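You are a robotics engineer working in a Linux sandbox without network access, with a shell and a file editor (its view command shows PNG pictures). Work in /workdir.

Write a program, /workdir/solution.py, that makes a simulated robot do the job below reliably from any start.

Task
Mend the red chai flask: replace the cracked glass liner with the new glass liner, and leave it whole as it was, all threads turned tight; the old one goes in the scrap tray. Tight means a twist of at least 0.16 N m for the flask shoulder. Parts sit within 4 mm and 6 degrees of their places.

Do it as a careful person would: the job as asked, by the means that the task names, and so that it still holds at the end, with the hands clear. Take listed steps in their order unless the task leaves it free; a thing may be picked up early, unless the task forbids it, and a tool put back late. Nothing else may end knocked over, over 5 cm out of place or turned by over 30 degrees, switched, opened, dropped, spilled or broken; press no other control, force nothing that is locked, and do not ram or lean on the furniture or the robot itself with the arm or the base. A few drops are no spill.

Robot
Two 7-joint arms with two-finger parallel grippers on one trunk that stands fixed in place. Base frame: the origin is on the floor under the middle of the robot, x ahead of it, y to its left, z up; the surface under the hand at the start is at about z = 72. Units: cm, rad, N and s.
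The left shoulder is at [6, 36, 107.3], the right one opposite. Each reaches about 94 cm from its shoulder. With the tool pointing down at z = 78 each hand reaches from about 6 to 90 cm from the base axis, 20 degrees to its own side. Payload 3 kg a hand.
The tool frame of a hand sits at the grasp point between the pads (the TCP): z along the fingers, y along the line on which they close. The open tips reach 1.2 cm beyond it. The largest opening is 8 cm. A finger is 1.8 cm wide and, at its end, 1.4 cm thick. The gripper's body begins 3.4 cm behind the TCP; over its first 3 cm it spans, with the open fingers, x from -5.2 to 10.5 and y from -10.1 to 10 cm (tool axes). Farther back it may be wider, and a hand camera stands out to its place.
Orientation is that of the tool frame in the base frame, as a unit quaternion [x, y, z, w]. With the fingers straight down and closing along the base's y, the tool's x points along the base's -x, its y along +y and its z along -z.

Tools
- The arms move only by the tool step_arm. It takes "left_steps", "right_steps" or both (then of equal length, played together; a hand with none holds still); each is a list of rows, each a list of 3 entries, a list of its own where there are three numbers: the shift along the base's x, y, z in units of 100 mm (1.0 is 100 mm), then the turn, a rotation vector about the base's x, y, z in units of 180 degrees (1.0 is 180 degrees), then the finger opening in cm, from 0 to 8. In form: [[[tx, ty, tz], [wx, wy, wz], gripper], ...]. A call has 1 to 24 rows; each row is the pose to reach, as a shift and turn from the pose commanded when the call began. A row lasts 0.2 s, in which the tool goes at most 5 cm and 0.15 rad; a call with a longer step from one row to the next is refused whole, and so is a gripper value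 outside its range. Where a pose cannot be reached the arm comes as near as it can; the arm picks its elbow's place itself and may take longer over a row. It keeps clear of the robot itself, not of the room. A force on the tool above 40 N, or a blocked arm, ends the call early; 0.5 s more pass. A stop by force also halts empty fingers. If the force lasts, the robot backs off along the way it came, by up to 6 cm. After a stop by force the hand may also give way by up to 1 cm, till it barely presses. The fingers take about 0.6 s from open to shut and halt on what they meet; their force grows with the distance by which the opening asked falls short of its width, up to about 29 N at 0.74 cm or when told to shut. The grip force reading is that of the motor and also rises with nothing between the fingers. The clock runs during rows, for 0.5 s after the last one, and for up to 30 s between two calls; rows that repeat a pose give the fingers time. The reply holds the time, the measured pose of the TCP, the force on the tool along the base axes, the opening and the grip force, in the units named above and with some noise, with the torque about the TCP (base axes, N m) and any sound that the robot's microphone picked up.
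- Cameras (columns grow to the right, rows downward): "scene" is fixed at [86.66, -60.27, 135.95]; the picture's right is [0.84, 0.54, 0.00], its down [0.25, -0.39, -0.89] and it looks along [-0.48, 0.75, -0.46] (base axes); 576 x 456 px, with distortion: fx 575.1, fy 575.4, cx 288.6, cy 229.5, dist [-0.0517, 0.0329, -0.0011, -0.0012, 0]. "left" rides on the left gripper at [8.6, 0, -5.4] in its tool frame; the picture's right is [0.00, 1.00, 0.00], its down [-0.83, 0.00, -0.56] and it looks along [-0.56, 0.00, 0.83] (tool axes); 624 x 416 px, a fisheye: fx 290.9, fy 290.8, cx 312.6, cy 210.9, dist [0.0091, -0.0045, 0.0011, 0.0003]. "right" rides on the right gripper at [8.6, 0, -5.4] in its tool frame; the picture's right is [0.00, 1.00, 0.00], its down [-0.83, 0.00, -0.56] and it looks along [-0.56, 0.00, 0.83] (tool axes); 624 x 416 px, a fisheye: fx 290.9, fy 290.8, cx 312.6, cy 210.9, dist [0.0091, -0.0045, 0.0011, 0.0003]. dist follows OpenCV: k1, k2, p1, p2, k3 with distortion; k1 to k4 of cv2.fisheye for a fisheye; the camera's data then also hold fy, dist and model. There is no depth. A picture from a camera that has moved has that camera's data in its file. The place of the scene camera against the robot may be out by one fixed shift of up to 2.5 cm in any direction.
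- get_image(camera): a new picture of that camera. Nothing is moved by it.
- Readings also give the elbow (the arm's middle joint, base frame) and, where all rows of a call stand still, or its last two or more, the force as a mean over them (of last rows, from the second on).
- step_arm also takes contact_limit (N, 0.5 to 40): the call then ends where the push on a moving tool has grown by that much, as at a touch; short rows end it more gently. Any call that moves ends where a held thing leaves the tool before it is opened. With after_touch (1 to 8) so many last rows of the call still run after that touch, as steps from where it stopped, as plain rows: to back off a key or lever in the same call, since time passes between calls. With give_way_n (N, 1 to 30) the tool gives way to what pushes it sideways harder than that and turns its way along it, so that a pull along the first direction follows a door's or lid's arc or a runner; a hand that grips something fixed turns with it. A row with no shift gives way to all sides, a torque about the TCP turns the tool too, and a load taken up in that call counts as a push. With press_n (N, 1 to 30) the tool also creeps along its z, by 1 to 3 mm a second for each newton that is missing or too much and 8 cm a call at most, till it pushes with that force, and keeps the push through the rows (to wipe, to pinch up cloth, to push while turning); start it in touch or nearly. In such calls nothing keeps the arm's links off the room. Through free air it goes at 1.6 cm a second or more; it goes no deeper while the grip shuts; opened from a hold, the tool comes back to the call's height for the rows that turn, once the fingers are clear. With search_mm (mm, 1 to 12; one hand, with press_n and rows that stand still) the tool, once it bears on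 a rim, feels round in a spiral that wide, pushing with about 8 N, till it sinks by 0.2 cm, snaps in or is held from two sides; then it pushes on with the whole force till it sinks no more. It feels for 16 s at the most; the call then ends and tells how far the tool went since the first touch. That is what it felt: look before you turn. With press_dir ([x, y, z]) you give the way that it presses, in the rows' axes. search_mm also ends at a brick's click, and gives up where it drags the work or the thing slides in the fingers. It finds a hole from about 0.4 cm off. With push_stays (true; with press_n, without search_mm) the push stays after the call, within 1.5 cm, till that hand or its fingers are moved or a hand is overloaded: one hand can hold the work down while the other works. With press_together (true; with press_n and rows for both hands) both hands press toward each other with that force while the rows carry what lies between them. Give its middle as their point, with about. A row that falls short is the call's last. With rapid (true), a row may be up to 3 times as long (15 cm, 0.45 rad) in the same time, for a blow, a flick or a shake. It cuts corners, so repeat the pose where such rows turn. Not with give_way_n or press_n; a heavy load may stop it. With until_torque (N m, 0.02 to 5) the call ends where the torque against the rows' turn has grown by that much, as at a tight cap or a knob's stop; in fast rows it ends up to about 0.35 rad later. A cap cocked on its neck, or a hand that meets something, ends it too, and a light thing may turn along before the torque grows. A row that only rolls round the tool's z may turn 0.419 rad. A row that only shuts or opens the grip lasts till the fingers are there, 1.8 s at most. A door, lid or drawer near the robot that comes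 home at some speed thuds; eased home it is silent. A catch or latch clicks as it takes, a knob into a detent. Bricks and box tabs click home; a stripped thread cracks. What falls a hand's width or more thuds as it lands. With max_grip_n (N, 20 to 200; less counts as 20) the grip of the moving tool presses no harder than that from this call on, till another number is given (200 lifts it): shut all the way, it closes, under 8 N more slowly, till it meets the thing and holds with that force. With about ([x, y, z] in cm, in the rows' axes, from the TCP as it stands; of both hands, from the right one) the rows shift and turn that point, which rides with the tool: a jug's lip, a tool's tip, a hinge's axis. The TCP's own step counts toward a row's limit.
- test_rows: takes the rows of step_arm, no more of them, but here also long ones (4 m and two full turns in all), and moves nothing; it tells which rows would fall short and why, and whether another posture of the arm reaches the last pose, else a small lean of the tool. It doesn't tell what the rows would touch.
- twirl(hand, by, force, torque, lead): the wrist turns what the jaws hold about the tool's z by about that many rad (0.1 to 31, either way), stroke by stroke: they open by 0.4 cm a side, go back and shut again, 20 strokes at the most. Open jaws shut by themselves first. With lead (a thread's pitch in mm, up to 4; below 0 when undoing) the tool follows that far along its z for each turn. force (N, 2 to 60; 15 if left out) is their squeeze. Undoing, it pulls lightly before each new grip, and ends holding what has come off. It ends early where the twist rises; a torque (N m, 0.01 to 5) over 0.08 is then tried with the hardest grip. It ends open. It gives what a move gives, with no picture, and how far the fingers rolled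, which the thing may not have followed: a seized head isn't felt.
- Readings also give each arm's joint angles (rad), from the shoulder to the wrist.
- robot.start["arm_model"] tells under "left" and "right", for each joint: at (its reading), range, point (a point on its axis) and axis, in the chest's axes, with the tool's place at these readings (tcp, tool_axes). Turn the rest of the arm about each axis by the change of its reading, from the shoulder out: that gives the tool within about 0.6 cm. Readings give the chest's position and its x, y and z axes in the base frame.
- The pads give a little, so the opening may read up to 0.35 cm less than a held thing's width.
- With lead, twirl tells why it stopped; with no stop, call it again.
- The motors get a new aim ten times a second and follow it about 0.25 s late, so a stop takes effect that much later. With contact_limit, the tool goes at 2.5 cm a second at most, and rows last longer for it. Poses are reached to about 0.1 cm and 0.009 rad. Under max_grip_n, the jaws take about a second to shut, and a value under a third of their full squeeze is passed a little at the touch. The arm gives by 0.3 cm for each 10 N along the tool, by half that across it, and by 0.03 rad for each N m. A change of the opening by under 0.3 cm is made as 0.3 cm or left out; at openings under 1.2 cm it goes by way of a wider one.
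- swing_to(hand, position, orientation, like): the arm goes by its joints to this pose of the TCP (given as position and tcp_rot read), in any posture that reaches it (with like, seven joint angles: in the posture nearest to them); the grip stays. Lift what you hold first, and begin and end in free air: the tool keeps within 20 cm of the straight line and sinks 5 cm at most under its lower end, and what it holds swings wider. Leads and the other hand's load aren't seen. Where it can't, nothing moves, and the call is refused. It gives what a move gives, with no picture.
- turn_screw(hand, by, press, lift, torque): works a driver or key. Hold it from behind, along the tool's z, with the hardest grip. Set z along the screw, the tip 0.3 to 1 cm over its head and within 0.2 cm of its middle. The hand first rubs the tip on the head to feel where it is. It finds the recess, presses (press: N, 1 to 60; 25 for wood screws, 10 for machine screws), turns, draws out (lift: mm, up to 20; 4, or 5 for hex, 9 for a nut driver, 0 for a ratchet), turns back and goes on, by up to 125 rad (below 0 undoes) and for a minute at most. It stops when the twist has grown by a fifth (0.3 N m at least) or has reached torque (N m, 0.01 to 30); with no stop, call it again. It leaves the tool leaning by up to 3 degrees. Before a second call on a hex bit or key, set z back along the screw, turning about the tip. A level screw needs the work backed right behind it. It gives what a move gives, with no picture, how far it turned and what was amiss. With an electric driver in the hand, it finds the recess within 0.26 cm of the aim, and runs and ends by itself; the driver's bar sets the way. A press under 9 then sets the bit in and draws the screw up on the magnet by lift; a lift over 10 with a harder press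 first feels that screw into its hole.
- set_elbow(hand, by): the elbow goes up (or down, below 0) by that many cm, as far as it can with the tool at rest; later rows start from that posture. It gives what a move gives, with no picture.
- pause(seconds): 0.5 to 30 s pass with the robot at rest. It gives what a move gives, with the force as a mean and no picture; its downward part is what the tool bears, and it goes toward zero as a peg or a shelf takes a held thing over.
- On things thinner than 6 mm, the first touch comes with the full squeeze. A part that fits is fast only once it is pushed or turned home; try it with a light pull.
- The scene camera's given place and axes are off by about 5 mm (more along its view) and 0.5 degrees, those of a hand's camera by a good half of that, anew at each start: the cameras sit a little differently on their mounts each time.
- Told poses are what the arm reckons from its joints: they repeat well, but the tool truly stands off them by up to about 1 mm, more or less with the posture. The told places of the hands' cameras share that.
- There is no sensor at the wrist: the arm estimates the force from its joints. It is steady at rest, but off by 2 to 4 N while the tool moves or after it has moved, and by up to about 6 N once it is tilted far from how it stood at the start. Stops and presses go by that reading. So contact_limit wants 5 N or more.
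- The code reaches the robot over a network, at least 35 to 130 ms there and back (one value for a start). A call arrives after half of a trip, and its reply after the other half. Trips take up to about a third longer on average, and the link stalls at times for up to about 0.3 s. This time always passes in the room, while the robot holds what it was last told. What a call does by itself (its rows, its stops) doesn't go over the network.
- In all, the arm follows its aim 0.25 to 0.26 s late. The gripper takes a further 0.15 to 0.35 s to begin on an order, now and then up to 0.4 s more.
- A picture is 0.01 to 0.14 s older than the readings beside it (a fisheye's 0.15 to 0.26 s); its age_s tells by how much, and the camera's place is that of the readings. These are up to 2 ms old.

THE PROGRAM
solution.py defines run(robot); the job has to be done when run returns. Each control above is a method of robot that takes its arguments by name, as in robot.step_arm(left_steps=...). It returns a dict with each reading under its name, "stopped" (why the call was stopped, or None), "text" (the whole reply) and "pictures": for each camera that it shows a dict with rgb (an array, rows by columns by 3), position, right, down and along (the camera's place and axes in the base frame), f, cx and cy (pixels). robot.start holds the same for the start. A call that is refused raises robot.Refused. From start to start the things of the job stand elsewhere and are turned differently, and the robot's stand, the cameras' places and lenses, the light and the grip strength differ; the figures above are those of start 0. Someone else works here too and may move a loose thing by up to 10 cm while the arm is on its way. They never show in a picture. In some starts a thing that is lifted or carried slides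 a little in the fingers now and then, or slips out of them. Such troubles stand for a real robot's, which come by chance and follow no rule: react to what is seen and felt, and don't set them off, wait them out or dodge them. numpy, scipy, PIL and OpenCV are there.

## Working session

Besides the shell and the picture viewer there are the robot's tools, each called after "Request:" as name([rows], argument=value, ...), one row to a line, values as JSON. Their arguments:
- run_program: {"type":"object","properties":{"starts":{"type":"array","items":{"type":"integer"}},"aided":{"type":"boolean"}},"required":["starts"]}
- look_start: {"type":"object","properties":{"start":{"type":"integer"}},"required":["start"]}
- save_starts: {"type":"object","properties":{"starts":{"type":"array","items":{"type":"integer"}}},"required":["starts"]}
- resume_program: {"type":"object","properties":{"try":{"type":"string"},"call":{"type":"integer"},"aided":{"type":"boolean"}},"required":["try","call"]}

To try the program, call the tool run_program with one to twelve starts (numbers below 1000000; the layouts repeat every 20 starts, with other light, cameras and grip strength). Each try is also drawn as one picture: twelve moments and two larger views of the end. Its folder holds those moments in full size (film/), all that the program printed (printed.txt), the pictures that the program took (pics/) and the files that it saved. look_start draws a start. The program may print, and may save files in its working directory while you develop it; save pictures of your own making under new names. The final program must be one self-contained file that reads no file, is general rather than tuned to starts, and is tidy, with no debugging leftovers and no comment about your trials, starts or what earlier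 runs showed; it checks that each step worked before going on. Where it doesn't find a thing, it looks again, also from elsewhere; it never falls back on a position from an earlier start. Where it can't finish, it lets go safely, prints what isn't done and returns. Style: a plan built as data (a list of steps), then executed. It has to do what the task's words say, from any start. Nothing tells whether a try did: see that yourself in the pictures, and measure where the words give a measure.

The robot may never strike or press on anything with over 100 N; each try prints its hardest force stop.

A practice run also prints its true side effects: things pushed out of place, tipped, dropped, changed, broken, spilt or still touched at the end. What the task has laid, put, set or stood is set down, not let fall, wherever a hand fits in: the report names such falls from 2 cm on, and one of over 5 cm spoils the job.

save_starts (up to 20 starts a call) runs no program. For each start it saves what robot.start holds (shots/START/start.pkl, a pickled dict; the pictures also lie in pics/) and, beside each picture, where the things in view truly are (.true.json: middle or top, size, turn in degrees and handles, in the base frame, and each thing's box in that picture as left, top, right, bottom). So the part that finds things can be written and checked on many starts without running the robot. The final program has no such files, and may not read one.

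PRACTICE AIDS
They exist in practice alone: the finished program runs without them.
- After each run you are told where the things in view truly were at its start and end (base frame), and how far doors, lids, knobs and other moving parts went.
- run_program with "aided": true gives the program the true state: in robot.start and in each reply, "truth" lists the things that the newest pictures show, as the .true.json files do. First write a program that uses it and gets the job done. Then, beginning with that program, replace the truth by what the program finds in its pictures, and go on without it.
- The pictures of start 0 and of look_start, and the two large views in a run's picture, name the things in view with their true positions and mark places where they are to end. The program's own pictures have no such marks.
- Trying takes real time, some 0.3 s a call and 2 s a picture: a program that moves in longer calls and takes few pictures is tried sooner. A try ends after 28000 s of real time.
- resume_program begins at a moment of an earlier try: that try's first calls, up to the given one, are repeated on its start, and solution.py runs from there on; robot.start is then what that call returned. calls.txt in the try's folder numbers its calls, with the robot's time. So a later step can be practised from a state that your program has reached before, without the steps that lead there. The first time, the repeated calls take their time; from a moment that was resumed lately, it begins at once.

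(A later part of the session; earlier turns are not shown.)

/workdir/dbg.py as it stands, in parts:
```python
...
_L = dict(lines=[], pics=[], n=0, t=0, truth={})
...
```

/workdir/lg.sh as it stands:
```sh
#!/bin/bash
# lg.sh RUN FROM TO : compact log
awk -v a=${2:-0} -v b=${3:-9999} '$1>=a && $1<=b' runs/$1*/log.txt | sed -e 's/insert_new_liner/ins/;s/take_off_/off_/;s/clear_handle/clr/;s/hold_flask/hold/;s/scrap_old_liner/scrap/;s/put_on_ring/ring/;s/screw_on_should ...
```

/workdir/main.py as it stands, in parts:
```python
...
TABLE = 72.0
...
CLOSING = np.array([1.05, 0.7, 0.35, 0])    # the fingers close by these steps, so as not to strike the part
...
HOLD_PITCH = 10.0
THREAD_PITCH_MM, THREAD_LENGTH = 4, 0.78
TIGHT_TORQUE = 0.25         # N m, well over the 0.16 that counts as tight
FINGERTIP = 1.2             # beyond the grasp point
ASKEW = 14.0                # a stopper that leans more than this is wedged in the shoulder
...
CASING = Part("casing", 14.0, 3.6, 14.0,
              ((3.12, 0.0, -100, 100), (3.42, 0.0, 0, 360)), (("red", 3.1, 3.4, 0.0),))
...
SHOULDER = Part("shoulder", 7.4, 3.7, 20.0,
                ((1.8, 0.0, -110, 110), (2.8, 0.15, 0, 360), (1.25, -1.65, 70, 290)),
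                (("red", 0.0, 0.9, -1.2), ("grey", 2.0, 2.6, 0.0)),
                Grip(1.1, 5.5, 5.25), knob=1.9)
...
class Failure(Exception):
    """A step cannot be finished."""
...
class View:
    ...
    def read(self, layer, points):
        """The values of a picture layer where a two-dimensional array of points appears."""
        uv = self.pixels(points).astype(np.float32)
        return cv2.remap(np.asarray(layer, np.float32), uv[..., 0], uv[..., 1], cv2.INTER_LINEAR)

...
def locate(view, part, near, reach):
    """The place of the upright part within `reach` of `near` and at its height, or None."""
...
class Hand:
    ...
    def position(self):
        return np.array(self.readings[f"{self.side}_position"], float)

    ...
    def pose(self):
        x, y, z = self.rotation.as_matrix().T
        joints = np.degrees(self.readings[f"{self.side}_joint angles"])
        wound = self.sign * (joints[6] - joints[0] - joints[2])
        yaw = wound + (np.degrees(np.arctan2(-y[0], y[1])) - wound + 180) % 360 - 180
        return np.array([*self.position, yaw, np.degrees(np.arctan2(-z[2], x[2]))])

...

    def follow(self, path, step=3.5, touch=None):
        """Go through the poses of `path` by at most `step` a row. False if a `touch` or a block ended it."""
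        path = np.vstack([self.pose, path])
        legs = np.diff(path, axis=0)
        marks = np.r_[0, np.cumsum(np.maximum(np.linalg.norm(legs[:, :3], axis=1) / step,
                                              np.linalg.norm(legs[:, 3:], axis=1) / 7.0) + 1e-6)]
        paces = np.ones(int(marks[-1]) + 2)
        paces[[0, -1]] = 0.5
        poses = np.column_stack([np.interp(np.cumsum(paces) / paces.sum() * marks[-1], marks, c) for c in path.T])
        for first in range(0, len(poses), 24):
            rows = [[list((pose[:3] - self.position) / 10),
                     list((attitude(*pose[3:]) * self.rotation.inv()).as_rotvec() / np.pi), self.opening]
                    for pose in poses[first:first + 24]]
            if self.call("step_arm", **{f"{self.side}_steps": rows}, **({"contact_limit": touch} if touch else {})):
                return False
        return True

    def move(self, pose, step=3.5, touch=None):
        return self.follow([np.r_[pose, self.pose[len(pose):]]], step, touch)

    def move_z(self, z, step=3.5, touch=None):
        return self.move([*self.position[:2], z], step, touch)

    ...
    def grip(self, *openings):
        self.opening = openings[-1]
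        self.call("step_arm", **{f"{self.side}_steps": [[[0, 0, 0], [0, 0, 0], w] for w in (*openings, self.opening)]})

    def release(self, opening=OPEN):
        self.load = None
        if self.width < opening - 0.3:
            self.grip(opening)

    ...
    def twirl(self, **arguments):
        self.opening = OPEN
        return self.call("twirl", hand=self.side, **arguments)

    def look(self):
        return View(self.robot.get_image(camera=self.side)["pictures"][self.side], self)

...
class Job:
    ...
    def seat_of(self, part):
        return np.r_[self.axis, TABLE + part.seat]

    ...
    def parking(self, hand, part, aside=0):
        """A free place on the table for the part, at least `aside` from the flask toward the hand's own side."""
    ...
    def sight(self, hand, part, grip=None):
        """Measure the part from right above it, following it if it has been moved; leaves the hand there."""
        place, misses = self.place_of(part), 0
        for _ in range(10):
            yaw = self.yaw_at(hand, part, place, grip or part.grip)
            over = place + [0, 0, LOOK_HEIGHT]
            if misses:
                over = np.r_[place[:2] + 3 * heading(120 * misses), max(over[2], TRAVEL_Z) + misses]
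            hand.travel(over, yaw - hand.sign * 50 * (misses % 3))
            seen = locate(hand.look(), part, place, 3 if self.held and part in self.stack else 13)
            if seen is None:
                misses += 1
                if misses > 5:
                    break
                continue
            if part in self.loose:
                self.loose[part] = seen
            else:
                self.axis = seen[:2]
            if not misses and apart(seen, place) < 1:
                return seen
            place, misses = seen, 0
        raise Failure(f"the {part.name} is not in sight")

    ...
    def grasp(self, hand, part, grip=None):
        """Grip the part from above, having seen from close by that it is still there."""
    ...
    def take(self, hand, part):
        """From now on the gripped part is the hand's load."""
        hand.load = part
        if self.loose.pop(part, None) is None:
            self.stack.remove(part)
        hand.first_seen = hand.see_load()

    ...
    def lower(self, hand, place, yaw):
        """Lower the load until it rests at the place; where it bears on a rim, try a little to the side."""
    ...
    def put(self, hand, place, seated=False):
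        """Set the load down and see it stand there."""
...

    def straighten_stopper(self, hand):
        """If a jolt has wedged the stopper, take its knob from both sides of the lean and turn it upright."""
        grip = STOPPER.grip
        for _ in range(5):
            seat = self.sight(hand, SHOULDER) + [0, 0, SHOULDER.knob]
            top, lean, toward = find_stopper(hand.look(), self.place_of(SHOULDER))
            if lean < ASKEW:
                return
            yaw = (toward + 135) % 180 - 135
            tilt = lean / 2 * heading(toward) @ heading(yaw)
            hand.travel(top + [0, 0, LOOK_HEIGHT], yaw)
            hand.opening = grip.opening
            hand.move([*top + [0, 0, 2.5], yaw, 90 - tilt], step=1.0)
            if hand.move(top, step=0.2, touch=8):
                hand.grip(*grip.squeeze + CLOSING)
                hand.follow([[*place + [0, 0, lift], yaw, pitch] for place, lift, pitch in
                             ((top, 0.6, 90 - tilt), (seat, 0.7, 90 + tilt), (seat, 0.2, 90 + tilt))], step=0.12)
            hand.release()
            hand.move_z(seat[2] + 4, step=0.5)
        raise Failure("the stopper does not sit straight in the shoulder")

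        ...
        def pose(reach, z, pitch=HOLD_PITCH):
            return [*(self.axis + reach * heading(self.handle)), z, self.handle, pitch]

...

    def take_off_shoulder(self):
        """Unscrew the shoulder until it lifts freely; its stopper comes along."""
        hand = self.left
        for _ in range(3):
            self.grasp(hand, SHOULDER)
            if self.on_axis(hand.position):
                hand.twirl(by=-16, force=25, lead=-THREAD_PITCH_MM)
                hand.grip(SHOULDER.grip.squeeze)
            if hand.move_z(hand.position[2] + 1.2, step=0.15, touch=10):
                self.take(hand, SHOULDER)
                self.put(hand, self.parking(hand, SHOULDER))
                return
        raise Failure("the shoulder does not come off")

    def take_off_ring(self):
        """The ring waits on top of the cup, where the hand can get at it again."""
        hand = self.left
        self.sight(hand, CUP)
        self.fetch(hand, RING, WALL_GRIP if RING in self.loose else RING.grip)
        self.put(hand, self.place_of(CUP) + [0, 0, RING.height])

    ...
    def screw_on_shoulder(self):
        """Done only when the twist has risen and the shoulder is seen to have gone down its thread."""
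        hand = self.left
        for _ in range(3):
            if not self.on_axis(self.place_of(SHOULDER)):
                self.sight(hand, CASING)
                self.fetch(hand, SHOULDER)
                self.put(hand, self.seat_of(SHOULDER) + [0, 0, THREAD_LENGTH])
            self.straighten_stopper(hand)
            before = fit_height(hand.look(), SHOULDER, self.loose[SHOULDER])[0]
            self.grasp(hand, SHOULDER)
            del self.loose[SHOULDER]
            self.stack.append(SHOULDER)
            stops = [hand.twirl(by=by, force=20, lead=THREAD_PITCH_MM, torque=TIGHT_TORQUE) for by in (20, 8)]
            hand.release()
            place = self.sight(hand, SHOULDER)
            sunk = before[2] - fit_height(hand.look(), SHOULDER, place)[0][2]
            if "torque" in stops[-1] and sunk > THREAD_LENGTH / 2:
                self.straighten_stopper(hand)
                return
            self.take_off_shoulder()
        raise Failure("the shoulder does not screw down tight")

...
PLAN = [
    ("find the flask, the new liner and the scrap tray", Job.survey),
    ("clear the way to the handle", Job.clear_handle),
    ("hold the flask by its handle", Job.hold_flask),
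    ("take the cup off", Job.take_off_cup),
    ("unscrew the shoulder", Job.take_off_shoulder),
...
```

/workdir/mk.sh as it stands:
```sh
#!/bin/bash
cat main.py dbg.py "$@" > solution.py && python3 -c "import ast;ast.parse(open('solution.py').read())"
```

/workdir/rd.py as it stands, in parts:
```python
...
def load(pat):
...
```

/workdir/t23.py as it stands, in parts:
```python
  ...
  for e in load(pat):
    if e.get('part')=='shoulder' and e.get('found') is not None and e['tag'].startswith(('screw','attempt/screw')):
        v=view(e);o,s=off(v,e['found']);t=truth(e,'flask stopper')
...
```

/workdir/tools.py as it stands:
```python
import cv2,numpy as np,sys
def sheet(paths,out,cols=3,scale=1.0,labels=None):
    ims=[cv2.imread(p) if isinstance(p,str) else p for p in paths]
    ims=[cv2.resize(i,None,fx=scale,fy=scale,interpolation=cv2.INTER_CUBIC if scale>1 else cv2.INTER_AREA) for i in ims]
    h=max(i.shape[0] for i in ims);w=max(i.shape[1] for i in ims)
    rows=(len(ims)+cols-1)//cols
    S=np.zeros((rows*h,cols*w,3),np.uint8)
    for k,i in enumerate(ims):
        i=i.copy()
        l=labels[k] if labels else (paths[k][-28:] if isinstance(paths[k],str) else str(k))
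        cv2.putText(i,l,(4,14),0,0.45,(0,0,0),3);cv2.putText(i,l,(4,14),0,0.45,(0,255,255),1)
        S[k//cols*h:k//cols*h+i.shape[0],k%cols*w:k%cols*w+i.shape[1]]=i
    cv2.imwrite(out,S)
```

```bash
cd /workdir && sed -n '78,137p' runs/047_start91/calls.txt | tr '\n' ';'; python3 - <<'EOF'
import glob,cv2,json
from tools import sheet
F=sorted(glob.glob('runs/047_start91/pics/*_left.png'),key=lambda f:int(f.split('/')[-1].split('_')[0]))
print()
for f in F[-20:]: print(f.split('/')[-1],json.load(open(f[:-3]+'json'))['position'])
S=F[-17:-8]
sheet(S,'tmp/a.png',3,0.75,[f.split('/')[-1] for f in S])
EOF
```

```text
78 146.0 s get_image;79 148.0 s step_arm;80 150.0 s step_arm;81 154.4 s step_arm;82 156.2 s step_arm;83 158.9 s step_arm;84 160.1 s step_arm;85 160.1 s get_image;86 161.9 s step_arm;87 165.9 s step_arm;88 166.0 s get_image;89 166.2 s get_image;90 167.4 s step_arm;91 167.5 s get_image;92 168.6 s step_arm;93 171.4 s step_arm;94 174.3 s step_arm;95 176.3 s step_arm;96 269.2 s twirl;97 270.7 s step_arm;98 273.3 s step_arm;99 273.4 s get_image;100 276.1 s step_arm;101 278.3 s step_arm;102 279.2 s step_arm;103 280.2 s step_arm;104 281.7 s step_arm;105 282.7 s step_arm;106 283.9 s step_arm;107 286.2 s step_arm;108 288.2 s step_arm;109 290.8 s step_arm;110 292.5 s step_arm;111 293.7 s step_arm;112 295.0 s step_arm;113 297.0 s step_arm;114 297.1 s get_image;115 300.5 s step_arm;116 300.5 s get_image;117 303.4 s step_arm;118 304.2 s step_arm;119 306.6 s step_arm;120 306.6 s get_image;121 310.0 s step_arm;122 310.1 s get_image;123 314.6 s step_arm;124 314.6 s get_image;125 318.0 s step_arm;126 318.1 s get_image;127 322.5 s step_arm;128 322.6 s get_image;129 326.0 s step_arm;130 326.0 s get_image;131 331.2 s step_arm;132 332.6 s step_arm;133 334.1 s step_arm;134 339.5 s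 step_arm;135 340.8 s step_arm;136 342.2 s step_arm;137 344.7 s step_arm;
029_left.png [55.7, 8.71, 108.49]
068_left.png [40.89, 3.04, 108.47]
072_left.png [40.89, 3.06, 108.45]
073_left.png [40.89, 3.06, 108.45]
075_left.png [40.99, 2.95, 103.13]
081_left.png [41.04, 2.99, 97.78]
098_left.png [70.73, 25.35, 85.04]
107_left.png [70.83, 25.25, 91.67]
110_left.png [41.09, 2.93, 105.77]
111_left.png [41.08, 2.92, 105.76]
114_left.png [41.1, 2.93, 102.39]
124_left.png [57.4, 3.54, 99.05]
140_left.png [70.5, 19.97, 107.58]
143_left.png [79.1, 28.68, 107.39]
147_left.png [70.38, 31.99, 107.51]
149_left.png [79.19, 40.68, 107.5]
151_left.png [58.42, 20.04, 107.45]
154_left.png [67.12, 28.67, 107.49]
156_left.png [70.43, 8.0, 107.47]
158_left.png [79.04, 16.74, 107.51]
```

View /workdir/tmp/a.png

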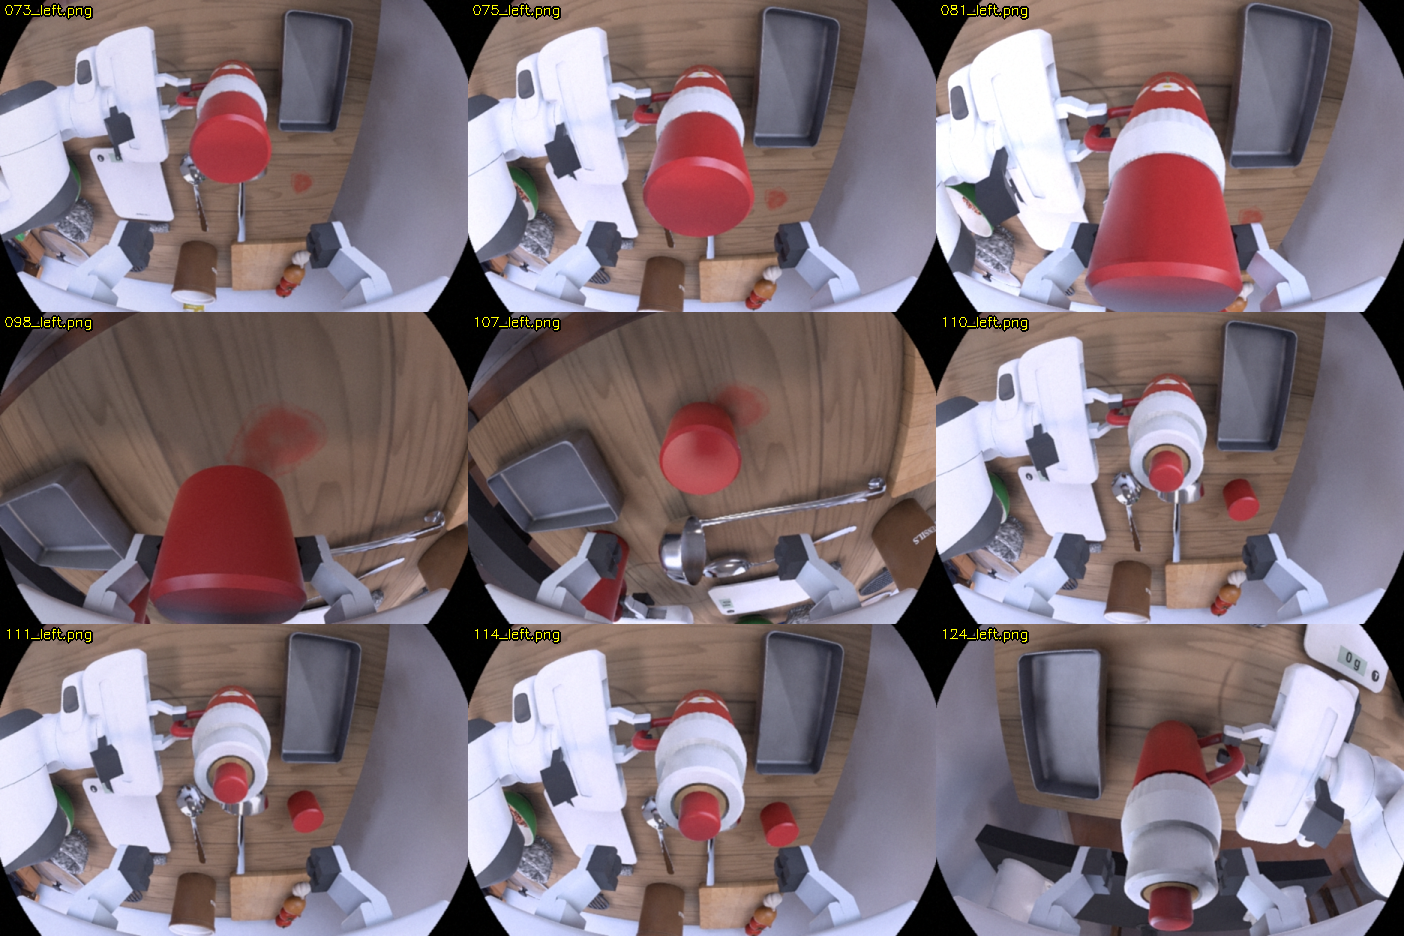

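```bash
cd /workdir && grep -h 'take_off_shoulder l twirl' runs/034*/log.txt runs/040*/log.txt | sed 's/attempt\///;s/take_off_shoulder//;s/{[^}]*}//' | tr -s ' ' | cut -c1-260 | head -30; ./lg.sh 034_start68 80 112 200 | grep -E ' T |twirl|off_shoulder l|grasp l' | head -20
cat > x.py <<'EOF'
def _t(hand, tag):
    hand.look()
    print(tag, np.round(hand.pose,1), 'w', hand.width, [(t['name'][6:], t['centre'], t['yaw'], t['tilt']) for t in _L['now'] if t['name'] in ('flask casing','flask shoulder')], np.round(hand.readings['right_position'],1), hand.readings['right_gripper_width'], hand.readings['right_grip_force'])
def test(job):
    hand=job.left
    _t(hand,'start')
    r=hand.robot.twirl(hand='left',by=-16,force=25,lead=-4); hand.readings.update(r)
    print([l for l in r['text'].split('\n') if not l.startswith(('left','right','chest'))])
    _t(hand,'twirled')
    hand.grip(5.25); _t(hand,'gripped')
PLAN[:]=[('t',test)]
EOF
./mk.sh x.py
```

```text
 97 242.8 l twirl [44.43 7.97 91.68] w 6.97 0.1 F [0 -2 -0] ['fingers rolled: -13.439', 'strokes: 5']
 91 229.9 l twirl [59.37 3.03 92.23] w 5.49 20.9 F [-2 -1 -1] STOP it has come off its thread and is still held ['fingers rolled: -13.614', 'strokes: 5']
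 95 246.0 l twirl [49.48 3.00 91.80] w 6.98 0.0 F [-1 1 -0] ['fingers rolled: -13.439', 'strokes: 5']
 95 235.1 l twirl [59.41 12.97 92.27] w 5.49 22.4 F [-0 -1 -0] STOP it has come off its thread and is still held ['fingers rolled: -13.788', 'strokes: 5']
116 270.4 l twirl [59.35 7.99 91.81] w 6.98 0.1 F [-0 -1 1] ['fingers rolled: -13.614', 'strokes: 5']
 98 235.5 l twirl [49.63 3.02 92.22] w 5.47 20.5 F [-1 -1 1] STOP it has come off its thread and is still held ['fingers rolled: -13.439', 'strokes: 5']
 97 241.8 l twirl [44.45 3.04 91.81] w 6.97 0.1 F [-2 0 -1] ['fingers rolled: -13.439', 'strokes: 5']
 97 242.4 l twirl [44.48 3.00 92.34] w 5.47 22.2 F [-1 -1 -1] STOP it has come off its thread and is still held ['fingers rolled: -13.439', 'strokes: 5']
104 259.3 l twirl [59.48 2.96 92.30] w 5.49 20.2 F [-0 -1 -1] STOP it has come off its thread and is still held ['fingers rolled: -13.614', 'strokes: 5']
 99 267.4 l twirl [53.29 7.66 92.14] w 7.02 0.9 F [-1 0 -0] STOP it turns too hard, or the strokes slip, at about 1.10 N m ['fingers rolled: -14.382', 'strokes: 8']
149 338.4 l twirl [59.40 2.95 92.21] w 5.47 22.0 F [1 -1 0] STOP it has come off its thread and is still held ['fingers rolled: -13.631', 'strokes: 6']
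103 249.2 l twirl [44.62 2.94 92.18] w 5.46 24.7 F [-0 -0 -2] STOP it has come off its thread and is still held ['fingers rolled: -13.456', 'strokes: 6']
115 263.4 l twirl [54.44 8.03 92.18] w 5.49 20.1 F [-2 -0 -2] STOP it has come off its thread and is still held ['fingers rolled: -13.614', 'strokes: 5']
 97 252.4 l twirl [49.48 3.18 91.89] w 6.97 0.1 F [-1 1 0] ['fingers rolled: -13.439', 'strokes: 5']
 97 235.7 l twirl [54.37 3.01 92.25] w 5.48 25.4 F [1 0 -0] STOP it has come off its thread and is still held ['fingers rolled: -13.614', 'strokes: 5']
 79 209.8 l twirl [54.54 13.12 92.37] w 5.47 24.9 F [1 1 -3] STOP it has come off its thread and is still held ['fingers rolled: -13.788', 'strokes: 5']
101 250.7 l twirl [44.45 3.02 92.26] w 5.49 23.6 F [0 -0 -1] STOP it has come off its thread and is still held ['fingers rolled: -13.439', 'strokes: 5']
115 275.6 l twirl [44.58 13.01 92.22] w 5.47 20.7 F [-1 -1 -1] STOP it has come off its thread and is still held ['fingers rolled: -13.631', 'strokes: 6']
 97 244.0 l twirl [54.55 3.03 92.18] w 5.48 24.5 F [-0 -0 -2] STOP it has come off its thread and is still held ['fingers rolled: -13.614', 'strokes: 5']
 97 247.1 l twirl [44.42 7.99 92.36] w 5.47 21.5 F [1 -1 -2] STOP it has come off its thread and is still held ['fingers rolled: -13.614', 'strokes: 5']
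 91 237.5 l twirl [59.47 3.02 92.34] w 5.49 22.1 F [-1 -1 -2] STOP it has come off its thread and is still held ['fingers rolled: -13.614', 'strokes: 5']
 95 239.1 l twirl [49.39 2.93 92.33] w 5.48 22.7 F [-1 2 -1] STOP it has come off its thread and is still held ['fingers rolled: -13.439', 'strokes: 5']
 94 245.1 l twirl [59.55 12.90 92.25] w 5.49 24.4 F [-1 1 -2] STOP it has come off its thread and is still held ['fingers rolled: -13.788', 'strokes: 5']
 96 243.7 l twirl [59.49 7.96 92.36] w 5.48 21.0 F [-1 0 -0] STOP it has come off its thread and is still held ['fingers rolled: -13.614', 'strokes: 5']
 82 149.4 T red flask cup [54.5, 8.0, 91.8] -> [75.9, 21.5, 79.1] yaw 166.0 tilt 0
 89 162.5 T red flask cup [75.9, 21.5, 79.1] -> [76.0, 21.4, 74.9] yaw 166.0 tilt 0
 93 169.4 off_shoulder/grasp l [54.45 7.90 96.93] w 8.0 0.0 F [0 -2 0] 
 95 170.8 off_shoulder/grasp l [54.62 7.89 96.39] w 8.0 0.0 F [0 0 -1] 
 96 173.3 off_shoulder/grasp l [54.53 7.85 91.88] w 8.0 0.1 F [2 0 2] L9 
 97 176.1 off_shoulder/grasp l [54.49 7.89 90.86] w 8.0 0.0 F [1 0 1] L6 
 98 178.0 off_shoulder/grasp l [54.51 7.93 90.90] w 5.5 18.2 F [1 1 1] 
 99 267.4 off_shoulder l twirl [53.29 7.66 92.14] w 7.02 0.9 F [-1 0 -0] {'by': -16, 'force': 25, 'lead': -4} STOP it turns too hard, or the strokes slip, at about 1.10 N m ['fingers rolled: -14.382',
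100 268.9 off_shoulder l [53.20 7.63 92.14] w 5.46 18.8 F [-3 1 1] 
101 271.5 off_shoulder l [53.37 7.70 93.30] w 5.46 19.3 F [0 -1 -2] L10 
102 271.5 T flask stopper [54.5, 8.0, 92.3] -> [53.5, 7.4, 94.3] yaw -13.0 tilt 0
102 271.5 T flask shoulder [54.5, 8.0, 88.3] -> [53.4, 7.4, 90.4] yaw -13.0 tilt 0
102 271.5 T flask casing [54.5, 6.0, 79.0] -> [53.3, 5.4, 79.0] yaw -76.0 tilt 0
```

Request:
resume_program(try="047_start91", call=95, aided=true)

```text
start 91: the program ran to its end; ended at 237 s after 5 calls; force stops 0; side effects: cf shoulder is still touched; cf casing is still touched; picture: runs/048_start91/film.png
truly, at the start (base frame, cm): new glass liner middle [41.1, -21.7, 80.6], turned 116.0 degrees; flask shoulder middle [49.5, 3.0, 88.3], turned -90.0 degrees; red flask cup middle [49.5, 3.0, 91.8], turned -90.0 degrees; scrap top [47.5, 16.0, 72.4], turned -90.0 degrees; scrap tray middle [47.5, 16.0, 73.7], turned -90.0 degrees; flask casing middle [49.5, 1.0, 79.0], turned -90.0 degrees; ladle middle [76.0, 5.0, 76.4], turned 180.0 degrees; kitchen scale tare button middle [63.9, -26.0, 73.9], slid to -0.0 (shut 0.0, open 0.2); groundnut bowl middle [67.5, -40.0, 75.4], turned 180.0 degrees
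truly, at the end (base frame, cm): new glass liner middle [47.4, -44.6, 80.6], turned 116.0 degrees; flask stopper middle [49.4, 2.9, 93.6], turned -40.0 degrees; flask shoulder middle [49.5, 2.9, 89.7], turned -40.0 degrees; red flask cup middle [68.6, 17.0, 74.9], turned 166.0 degrees; scrap top [47.5, 16.0, 72.4], turned -90.0 degrees; flask casing middle [49.5, 0.9, 79.0], turned -89.0 degrees; scrap tray middle [47.5, 16.0, 73.7], turned -90.0 degrees; ladle middle [76.0, 5.0, 76.4], turned 180.0 degrees; serving spoon middle [76.0, -5.0, 73.1], turned 180.0 degrees; kitchen scale tare button middle [63.9, -26.0, 73.9], slid to -0.0 (shut 0.0, open 0.2); kitchen scale middle [72.5, -20.5, 72.9], turned -90.0 degrees; groundnut bowl middle [67.5, -40.0, 75.4], turned 180.0 degrees; pestle middle [87.5, -22.0, 73.9], turned -85.0 degrees
truly, parts that move: kitchen scale tare button slides from 0 (shut) to 2 (open) mm: -0 at the start, -0 to -0 on the way, -0 at the end
start [49.6  3.  90.9  0.  89.9] w 5.49 [('shoulder', [49.5, 3.0, 88.3], -90.0, 0), ('casing', [49.5, 1.0, 79.0], -90.0, 0)] [49.6 -3.9 79.2] 1.13 31.1
['time_s: 235.4', 'fingers rolled: -13.439', 'strokes: 5', 'stopped: it has come off its thread and is still held']
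twirled [49.5  2.9 92.3 49.6 90. ] w 5.49 [('shoulder', [49.5, 2.9, 89.7], -40.0, 0), ('casing', [49.5, 0.9, 79.0], -89.0, 0)] [49.6 -3.9 79.2] 1.13 30.9
gripped [49.5  2.9 92.3 49.6 90. ] w 5.49 [('shoulder', [49.5, 2.9, 89.7], -40.0, 0), ('casing', [49.5, 0.9, 79.0], -89.0, 0)] [49.6 -3.9 79.2] 1.13 31.0
The flask is mended.
```

```bash
cd /workdir && cat > x.py <<'EOF'
def _t(hand, tag):
    hand.look()
    print('   ',tag, np.round(hand.pose,1), 'w', hand.width, [(t['name'][6:9], t['centre'], t['yaw'], t['tilt']) for t in _L['now'] if t['name'] in ('flask casing','flask shoulder')])
def tw(hand,**kw):
    r=hand.robot.twirl(hand='left',force=25,lead=-4,**kw); hand.readings.update(r); hand.opening=8
    print(kw,[l for l in r['text'].split('\n') if not l.startswith(('left','right','chest'))]); _t(hand,'')
def test(job):
    hand=job.left
    tw(hand,by=-1,torque=0.1)
    tw(hand,by=-1,torque=0.3)
    tw(hand,by=-9)
    tw(hand,by=-4,torque=0.3)
    for d in ((0.2,0),(0,0.25),(-0.3,0)):
        hand.grip(5.25); hand.move([49.5+d[0],2.95+d[1],91.65],step=0.1,touch=8)
        tw(hand,by=-3,torque=0.3)
PLAN[:]=[('t',test)]
EOF
./mk.sh x.py
```

```text
(no output)
```

Request:
resume_program(try="047_start91", call=95, aided=true)

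```text
start 91: the program ran to its end; ended at 338 s after 20 calls; force stops 0; side effects: cf casing is still touched; picture: runs/049_start91/film.png
truly, at the start (base frame, cm): new glass liner middle [41.1, -21.7, 80.6], turned 116.0 degrees; flask shoulder middle [49.5, 3.0, 88.3], turned -90.0 degrees; red flask cup middle [49.5, 3.0, 91.8], turned -90.0 degrees; scrap top [47.5, 16.0, 72.4], turned -90.0 degrees; scrap tray middle [47.5, 16.0, 73.7], turned -90.0 degrees; flask casing middle [49.5, 1.0, 79.0], turned -90.0 degrees; ladle middle [76.0, 5.0, 76.4], turned 180.0 degrees; kitchen scale tare button middle [63.9, -26.0, 73.9], slid to -0.0 (shut 0.0, open 0.2); groundnut bowl middle [67.5, -40.0, 75.4], turned 180.0 degrees
truly, at the end (base frame, cm): new glass liner middle [47.4, -44.6, 80.6], turned 116.0 degrees; flask stopper middle [48.4, 2.6, 93.1], turned 89.0 degrees; flask shoulder middle [48.3, 2.6, 89.1], turned 85.0 degrees; red flask cup middle [68.6, 17.0, 74.9], turned 166.0 degrees; scrap top [47.5, 16.0, 72.4], turned -90.0 degrees; flask casing middle [48.6, 0.6, 79.0], turned -78.0 degrees; scrap tray middle [47.5, 16.0, 73.7], turned -90.0 degrees; ladle middle [76.0, 5.0, 76.4], turned 180.0 degrees; serving spoon middle [76.0, -5.0, 73.1], turned 180.0 degrees; kitchen scale tare button middle [63.9, -26.0, 73.9], slid to -0.0 (shut 0.0, open 0.2); kitchen scale middle [72.5, -20.5, 72.9], turned -90.0 degrees; groundnut bowl middle [67.5, -40.0, 75.4], turned 180.0 degrees; pestle middle [87.5, -22.0, 73.9], turned -85.0 degrees
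truly, parts that move: kitchen scale tare button slides from 0 (shut) to 2 (open) mm: -0 at the start, -0 to -0 on the way, -0 at the end
{'by': -1, 'torque': 0.1} ['time_s: 187.6', 'fingers rolled: 0.0', 'strokes: 2', 'stopped: the twist at the wrist rose to the torque asked for']
     [49.6  3.  90.9  0.5 90. ] w 6.98 [('sho', [49.6, 2.9, 88.3], -87.0, 0), ('cas', [49.6, 0.9, 79.0], -90.0, 0)]
{'by': -1, 'torque': 0.3} ['time_s: 202.7', 'fingers rolled: -0.995', 'strokes: 2']
     [49.6  2.9 91.  -3.2 90.1] w 6.98 [('sho', [49.6, 2.9, 88.4], -30.0, 0), ('cas', [49.6, 0.9, 79.0], -90.0, 0)]
{'by': -9} ['time_s: 249.6', 'fingers rolled: -9.006', 'strokes: 4']
     [ 49.6   3.   91.6 -26.9  90.6] w 6.99 [('sho', [49.5, 3.0, 89.0], 126.0, 0), ('cas', [49.5, 0.9, 79.0], -90.0, 0)]
{'by': -4, 'torque': 0.3} ['time_s: 271.0', 'fingers rolled: -3.997', 'strokes: 2']
     [49.5  3.  91.9 21.4 90.9] w 6.98 [('sho', [49.5, 3.0, 89.1], -4.0, 0), ('cas', [49.5, 1.0, 79.0], -89.0, 0)]
{'by': -3, 'torque': 0.3} ['time_s: 286.2', 'fingers rolled: -0.035', 'strokes: 2', 'stopped: the twist at the wrist rose to the torque asked for']
     [49.4  3.  92.  31.5 90.5] w 6.95 [('sho', [48.5, 2.7, 89.1], 6.0, 0), ('cas', [48.7, 0.8, 79.0], -80.0, 0)]
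{'by': -3, 'torque': 0.3} ['time_s: 313.8', 'fingers rolled: -2.618', 'strokes: 3', 'stopped: it has come off its thread and is still held']
     [49.   2.4 92.8 65.1 90.4] w 5.36 [('sho', [49.1, 2.6, 89.8], 76.0, 2), ('cas', [49.1, 0.7, 79.0], -84.0, 1)]
{'by': -3, 'torque': 0.3} ['time_s: 338.0', 'fingers rolled: -0.035', 'strokes: 2', 'stopped: the twist at the wrist rose to the torque asked for']
     [  48.7    2.4   92.7 -110.    90.1] w 6.87 [('sho', [48.3, 2.6, 89.1], 85.0, 0), ('cas', [48.6, 0.6, 79.0], -78.0, 0)]
The flask is mended.
```

```bash
cd /workdir && python3 - <<'EOF'
s=open('main.py').read()
def rep(a,b,n=1):
    global s
    assert s.count(a)==n,(a,s.count(a))
    s=s.replace(a,b)
a=s.index('    def take_off_shoulder(self):'); b=s.index('    def take_off_ring(self):')
s=s[:a]+'''    def take_off_shoulder(self):
        """Unscrew the shoulder until a light pull lifts it; off its thread it binds, so the last turns are small."""
        hand, to_turn = self.left, THREAD_TURN
        for _ in range(15):
            if not hand.gripping:
                self.grasp(hand, SHOULDER)
            z = hand.position[2]
            if hand.move_z(z + 1.2, step=0.15, touch=10):
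                self.take(hand, SHOULDER)
                self.put(hand, self.parking(hand, SHOULDER))
                return
            hand.move_z(z, step=0.15)
            hand.twirl(by=-max(to_turn - 0.2, 0.25), force=25, lead=-THREAD_PITCH_MM)
            to_turn -= abs(hand.readings["fingers rolled"])
            hand.grip(SHOULDER.grip.squeeze)
        raise Failure("the shoulder does not come off")

'''+s[b:]
rep('''THREAD_PITCH_MM, THREAD_LENGTH = 4, 0.78
''','''THREAD_PITCH_MM, THREAD_LENGTH = 4, 0.78
THREAD_TURN = 2 * np.pi * 10 * THREAD_LENGTH / THREAD_PITCH_MM
''')
rep('''            seen = locate(hand.look(), part, place, 3 if self.held and part in self.stack else 13)
''','''            seen = locate(hand.look(), part, place, 3 if self.held and part in self.stack and misses < 2 else 13)
''')
open('main.py','w').write(s)
EOF
n=$(grep '===== unscrew' runs/034_start68/log.txt | awk '{print $1}'); echo $n
cat > x.py <<EOF
_RESUME=('/workdir/runs/034_start68', $n)
PLAN[:] = PLAN[:6]
EOF
./mk.sh x.py
```

```text
89
```

Request:
resume_program(try="034_start68", call=89, aided=true)

```text
start 68: the program ran to its end; ended at 994 s after 554 calls; force stops 0; side effects: none; picture: runs/050_start68/film.png
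truly, at the start (base frame, cm): new glass liner middle [47.1, -8.9, 80.6], turned -67.0 degrees; flask shoulder middle [54.5, 8.0, 88.3], turned -90.0 degrees; red flask cup middle [54.5, 8.0, 91.8], turned -90.0 degrees; scrap top [49.9, 23.5, 72.4], turned -105.0 degrees; flask casing middle [54.5, 6.0, 79.0], turned -90.0 degrees; scrap tray middle [49.9, 23.5, 73.7], turned -105.0 degrees
truly, at the end (base frame, cm): new glass liner middle [51.9, -40.1, 80.6], turned -80.0 degrees; seal ring middle [54.2, 8.2, 89.5], turned -89.0 degrees; flask stopper middle [41.6, 11.4, 79.6], turned -80.0 degrees; flask shoulder middle [41.6, 11.4, 75.7], turned -79.0 degrees; red flask cup middle [76.0, 21.4, 74.9], turned 166.0 degrees; cracked glass liner middle [54.3, 8.1, 81.2], turned -88.0 degrees; scrap top [49.9, 23.5, 72.4], turned -105.0 degrees; scrap tray middle [49.9, 23.5, 73.7], turned -105.0 degrees; flask casing middle [54.4, 5.9, 79.0], turned -87.0 degrees; groundnut bowl middle [72.5, -35.0, 75.4], turned 180.0 degrees; milk jug middle [71.5, -51.5, 77.0], turned -80.0 degrees; kitchen scale tare button middle [68.9, -21.0, 73.9], slid to -0.0 (shut 0.0, open 0.2)
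truly, parts that move: kitchen scale tare button slides from 0 (shut) to 2 (open) mm: -0 at the start, -0 to -0 on the way, -0 at the end; left table drawer slides from 0 (shut) to 320 (open) mm: 0 at the start, 0 to 0 on the way, 0 at the end
Trying again, as the shoulder does not go down to its place.
Trying again, as the shoulder does not go down to its place.
Trying again, as the shoulder does not go down to its place.
Trying again, as the shoulder does not go down to its place.
Trying again, as the shoulder does not go down to its place.
Trying again, as the shoulder does not go down to its place.
Stopped, as every try has failed. Not done: unscrew the shoulder; take the seal ring off.
```

```bash
cd /workdir && ./lg.sh 050_start68 89 130 200 | sed 's/attempt\///;s/, .force.: 25, .lead.: -4//' | grep -E ' T |off_shoulder l|grasp l' | head -40
```

```text
 94 169.5 off_shoulder/grasp l [54.57 7.86 96.82] w 8.0 0.1 F [-0 -2 0] 
 96 170.6 off_shoulder/grasp l [54.60 7.97 96.43] w 8.0 0.1 F [0 -0 0] 
 97 173.4 off_shoulder/grasp l [54.53 7.98 91.91] w 8.0 0.0 F [2 -0 1] L9 
 98 176.3 off_shoulder/grasp l [54.52 7.88 90.89] w 8.0 0.0 F [0 1 1] L6 
 99 178.3 off_shoulder/grasp l [54.53 7.93 90.92] w 5.5 18.2 F [1 1 1] 
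100 180.2 off_shoulder l [54.51 7.91 91.09] w 5.5 18.4 F [1 -0 -1] L10 STOP r7 touch
101 181.3 off_shoulder l [54.51 7.92 91.03] w 5.5 18.0 F [0 1 1] 
102 250.3 off_shoulder l twirl [54.40 8.13 91.94] w 6.98 0.1 F [1 -0 0] {'by': -12.052211349000194} ['fingers rolled: -12.043', 'strokes: 6']
103 251.5 off_shoulder l [54.40 8.14 91.94] w 5.5 18.5 F [1 -0 0] 
104 253.6 off_shoulder l [54.40 8.06 92.27] w 5.5 18.2 F [-0 -1 -3] L10 STOP r8 touch
105 254.9 off_shoulder l [54.39 8.08 92.14] w 5.5 18.4 F [-0 0 4] 
106 259.8 off_shoulder l twirl [54.36 8.19 92.21] w 6.98 0.0 F [2 1 0] {'by': -0.25} ['fingers rolled: -0.244', 'strokes: 1']
107 261.1 off_shoulder l [54.37 8.22 92.21] w 5.46 18.7 F [3 3 3] 
108 263.6 off_shoulder l [54.32 8.14 92.76] w 5.46 18.4 F [1 -2 -1] L10 STOP r9 touch
109 265.1 off_shoulder l [54.41 8.23 92.47] w 5.46 18.5 F [1 1 7] 
110 270.0 off_shoulder l twirl [54.29 8.31 92.58] w 6.94 0.1 F [1 -0 2] {'by': -0.25} ['fingers rolled: -0.244', 'strokes: 1']
111 271.5 off_shoulder l [54.36 8.49 92.68] w 5.46 18.0 F [1 3 2] 
112 274.0 off_shoulder l [54.26 8.33 93.21] w 5.46 17.7 F [0 -2 -2] L10 STOP r10 touch
113 275.6 off_shoulder l [54.33 8.33 92.98] w 5.46 17.6 F [-2 2 7] 
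114 280.4 off_shoulder l twirl [54.27 8.51 93.12] w 6.94 0.1 F [0 -1 0] {'by': -0.25} ['fingers rolled: -0.244', 'strokes: 1']
115 282.0 off_shoulder l [54.32 8.53 93.17] w 5.42 18.5 F [0 2 0] 
116 284.5 off_shoulder l [54.27 8.55 94.28] w 5.42 18.3 F [0 -2 -2] L10 
117 284.5 T flask stopper [54.5, 8.0, 92.3] -> [54.3, 8.4, 94.7] yaw -75.0 tilt 0
117 284.5 T flask shoulder [54.5, 8.0, 88.3] -> [54.3, 8.5, 90.7] yaw -76.0 tilt 0
117 284.5 T flask casing [54.5, 6.0, 79.0] -> [54.4, 6.2, 79.4] yaw -88.0 tilt 4
```

```bash
cd /workdir && python3 - <<'EOF'
s=open('main.py').read()
def rep(a,b,n=1):
    global s
    assert s.count(a)==n,(a,s.count(a))
    s=s.replace(a,b)
a=s.index('    def take_off_shoulder(self):'); b=s.index('    def take_off_ring(self):')
s=s[:a]+'''    def take_off_shoulder(self):
        """Unscrew the shoulder until it lifts freely; its stopper comes along."""
        hand = self.left
        if SHOULDER in self.stack:
            self.grasp(hand, SHOULDER)
            hand.twirl(by=0.8 - THREAD_TURN, force=25, lead=-THREAD_PITCH_MM)
            self.count_unscrewed()
        for _ in range(7):
            self.grasp(hand, SHOULDER)
            if hand.position[2] > TABLE + CASING.seat:
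                self.turn_free(hand)
            if hand.gripping and hand.move_z(hand.position[2] + 1.2, step=0.15, touch=10):
                self.take(hand, SHOULDER)
                self.put(hand, self.parking(hand, SHOULDER))
                return
        raise Failure("the shoulder does not come off")

'''+s[b:]
rep('''    def straighten_stopper(self, hand):''','''    def count_unscrewed(self):
        self.stack.remove(SHOULDER)
        self.loose[SHOULDER] = self.seat_of(SHOULDER) + [0, 0, THREAD_LENGTH]

    def turn_free(self, hand):
        """The last stroke of unscrewing. Past its thread the shoulder may bind, and a twirl would swing the flask."""
        (x, y, z), closing = hand.position, hand.held_by.squeeze + CLOSING
        hand.release()
        hand.move([x, y, z, -75])
        hand.grip(*closing)
        if not hand.move([x, y, z + 0.15, 45], twist=0.3):
            hand.grip(*closing)                             # a fresh grip takes the strain off

    def straighten_stopper(self, hand):''')
rep('''                self.straighten_stopper(hand)
                return
            self.take_off_shoulder()''','''                self.straighten_stopper(hand)
                return
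            self.count_unscrewed()
            self.take_off_shoulder()''')
rep('''    def follow(self, path, step=3.5, touch=None):
        """Go through the poses of `path` by at most `step` a row. False if a `touch` or a block ended it."""
''','''    def follow(self, path, step=3.5, touch=None, twist=None):
        """Go through the poses of `path` by at most `step` a row. False if a `touch`, a `twist` or a block ended it."""
        limits = {name: limit for name, limit in (("contact_limit", touch), ("until_torque", twist)) if limit}
''')
rep('''**({"contact_limit": touch} if touch else {})):''','''**limits):''')
rep('''    def move(self, pose, step=3.5, touch=None):
        return self.follow([np.r_[pose, self.pose[len(pose):]]], step, touch)
''','''    def move(self, pose, step=3.5, touch=None, twist=None):
        return self.follow([np.r_[pose, self.pose[len(pose):]]], step, touch, twist)
''')
open('main.py','w').write(s)
EOF
cat > x.py <<'EOF'
_RESUME=('/workdir/runs/034_start68', 89, 'own')
def _t(hand, tag):
    hand.look()
    print('   ',tag, np.round(hand.pose,1), 'w', hand.width, [(t['name'][6:9], t['centre'], t['yaw'], t['tilt']) for t in _L['now'] if t['name'] in ('flask casing','flask shoulder')])
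def test(job):
    hand=job.left
    job.grasp(hand,SHOULDER); hand.twirl(by=0.8 - THREAD_TURN, force=25, lead=-THREAD_PITCH_MM); job.count_unscrewed(); _t(hand,'twirled')
    for d in ((0,0),(0.25,0),(0,0.25),(-0.3,0),(0,-0.3),(0.2,0.2)):
        job.grasp(hand,SHOULDER); hand.release(); hand.move(hand.position+[*d,0])
        job.turn_free(hand); _t(hand,f'turned {d}')
        z=hand.position[2]; ok=hand.move_z(z+1.2,step=0.15,touch=10); _t(hand,f'lift {ok}')
        if ok: hand.load=SHOULDER; hand.first_seen=None; job.lower(hand,job.loose[SHOULDER],hand.pose[3]); hand.release()
PLAN[:]=[('t',test)]
EOF
./mk.sh x.py
```

```text
(no output)
```

Request:
resume_program(try="034_start68", call=89, aided=true)

```text
start 68: the program ran to its end; ended at 694 s after 316 calls; force stops 0; side effects: cf casing is still touched; picture: runs/051_start68/film.png
truly, at the start (base frame, cm): new glass liner middle [47.1, -8.9, 80.6], turned -67.0 degrees; flask shoulder middle [54.5, 8.0, 88.3], turned -90.0 degrees; red flask cup middle [54.5, 8.0, 91.8], turned -90.0 degrees; scrap top [49.9, 23.5, 72.4], turned -105.0 degrees; flask casing middle [54.5, 6.0, 79.0], turned -90.0 degrees; scrap tray middle [49.9, 23.5, 73.7], turned -105.0 degrees
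truly, at the end (base frame, cm): new glass liner middle [51.9, -40.1, 80.6], turned -80.0 degrees; flask stopper middle [52.3, 7.1, 93.1], turned -7.0 degrees; flask shoulder middle [52.3, 7.2, 89.1], turned -4.0 degrees; red flask cup middle [76.0, 21.4, 74.9], turned 166.0 degrees; scrap top [49.9, 23.5, 72.4], turned -105.0 degrees; flask casing middle [53.1, 5.3, 79.0], turned -64.0 degrees; ladle middle [81.0, 10.0, 76.4], turned 180.0 degrees; serving spoon middle [81.0, 0.0, 73.1], turned 180.0 degrees; scrap tray middle [49.9, 23.5, 73.7], turned -105.0 degrees; kitchen scale middle [77.5, -15.5, 72.9], turned -90.0 degrees; groundnut bowl middle [72.5, -35.0, 75.4], turned 180.0 degrees; pestle middle [92.5, -17.0, 73.9], turned -85.0 degrees
truly, parts that move: kitchen scale tare button slides from 0 (shut) to 2 (open) mm: -0 at the start, -0 to -0 on the way, -0 at the end
    twirled [ 54.5   8.   91.6 -65.1  90.1] w 6.98 [('sho', [54.5, 8.0, 89.0], -154.0, 0), ('cas', [54.5, 6.0, 79.0], -90.0, 0)]
    turned (0, 0) [54.5  8.  91.8 45.  89.9] w 5.38 [('sho', [54.5, 7.9, 89.1], -34.0, 0), ('cas', [54.5, 5.9, 79.0], -90.0, 0)]
    lift True [54.5  8.  92.9 45.  89.9] w 5.38 [('sho', [54.5, 7.9, 90.3], -34.0, 0), ('cas', [54.5, 6.0, 79.0], -90.0, 0)]
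    turned (0.25, 0) [ 54.5   7.8  91.7 -72.   89.9] w 5.38 [('sho', [54.4, 8.0, 89.2], -31.0, 1), ('cas', [54.4, 5.9, 79.1], -87.0, 1)]
    lift True [ 54.6   7.8  92.8 -72.   89.9] w 5.38 [('sho', [54.5, 8.0, 90.3], -31.0, 1), ('cas', [54.3, 5.9, 79.0], -87.0, 0)]
    turned (0, 0.25) [ 53.7   8.2  91.7 -67.5  89.9] w 5.34 [('sho', [53.8, 8.0, 89.2], -24.0, 1), ('cas', [54.0, 5.9, 79.1], -80.0, 1)]
    lift True [ 53.8   8.2  92.9 -67.6  90.1] w 5.34 [('sho', [53.8, 8.0, 90.4], -24.0, 1), ('cas', [53.9, 5.9, 79.1], -80.0, 1)]
    turned (-0.3, 0) [ 53.    7.8  91.8 -64.9  90. ] w 5.38 [('sho', [52.9, 7.7, 89.2], -15.0, 1), ('cas', [53.4, 5.7, 79.1], -72.0, 1)]
    lift True [ 52.9   7.8  92.9 -64.9  90.1] w 5.38 [('sho', [52.9, 7.7, 90.4], -15.0, 1), ('cas', [53.4, 5.7, 79.0], -72.0, 1)]
    turned (0, -0.3) [ 52.5   7.   91.7 -69.1  89.9] w 5.5 [('sho', [52.4, 7.3, 89.1], -6.0, 1), ('cas', [53.1, 5.4, 79.0], -65.0, 1)]
    lift True [ 52.6   7.   92.8 -69.1  89.9] w 5.5 [('sho', [52.5, 7.4, 90.3], -6.0, 1), ('cas', [53.1, 5.4, 79.0], -65.0, 1)]
    turned (0.2, 0.2) [ 52.4   7.3  91.7 -72.6  89.5] w 5.42 [('sho', [52.4, 7.2, 89.2], -5.0, 1), ('cas', [53.1, 5.3, 79.0], -64.0, 1)]
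    lift True [ 52.4   7.3  92.8 -72.6  89.5] w 5.42 [('sho', [52.4, 7.2, 90.3], -5.0, 1), ('cas', [53.1, 5.3, 79.0], -64.0, 1)]
The flask is mended.
```

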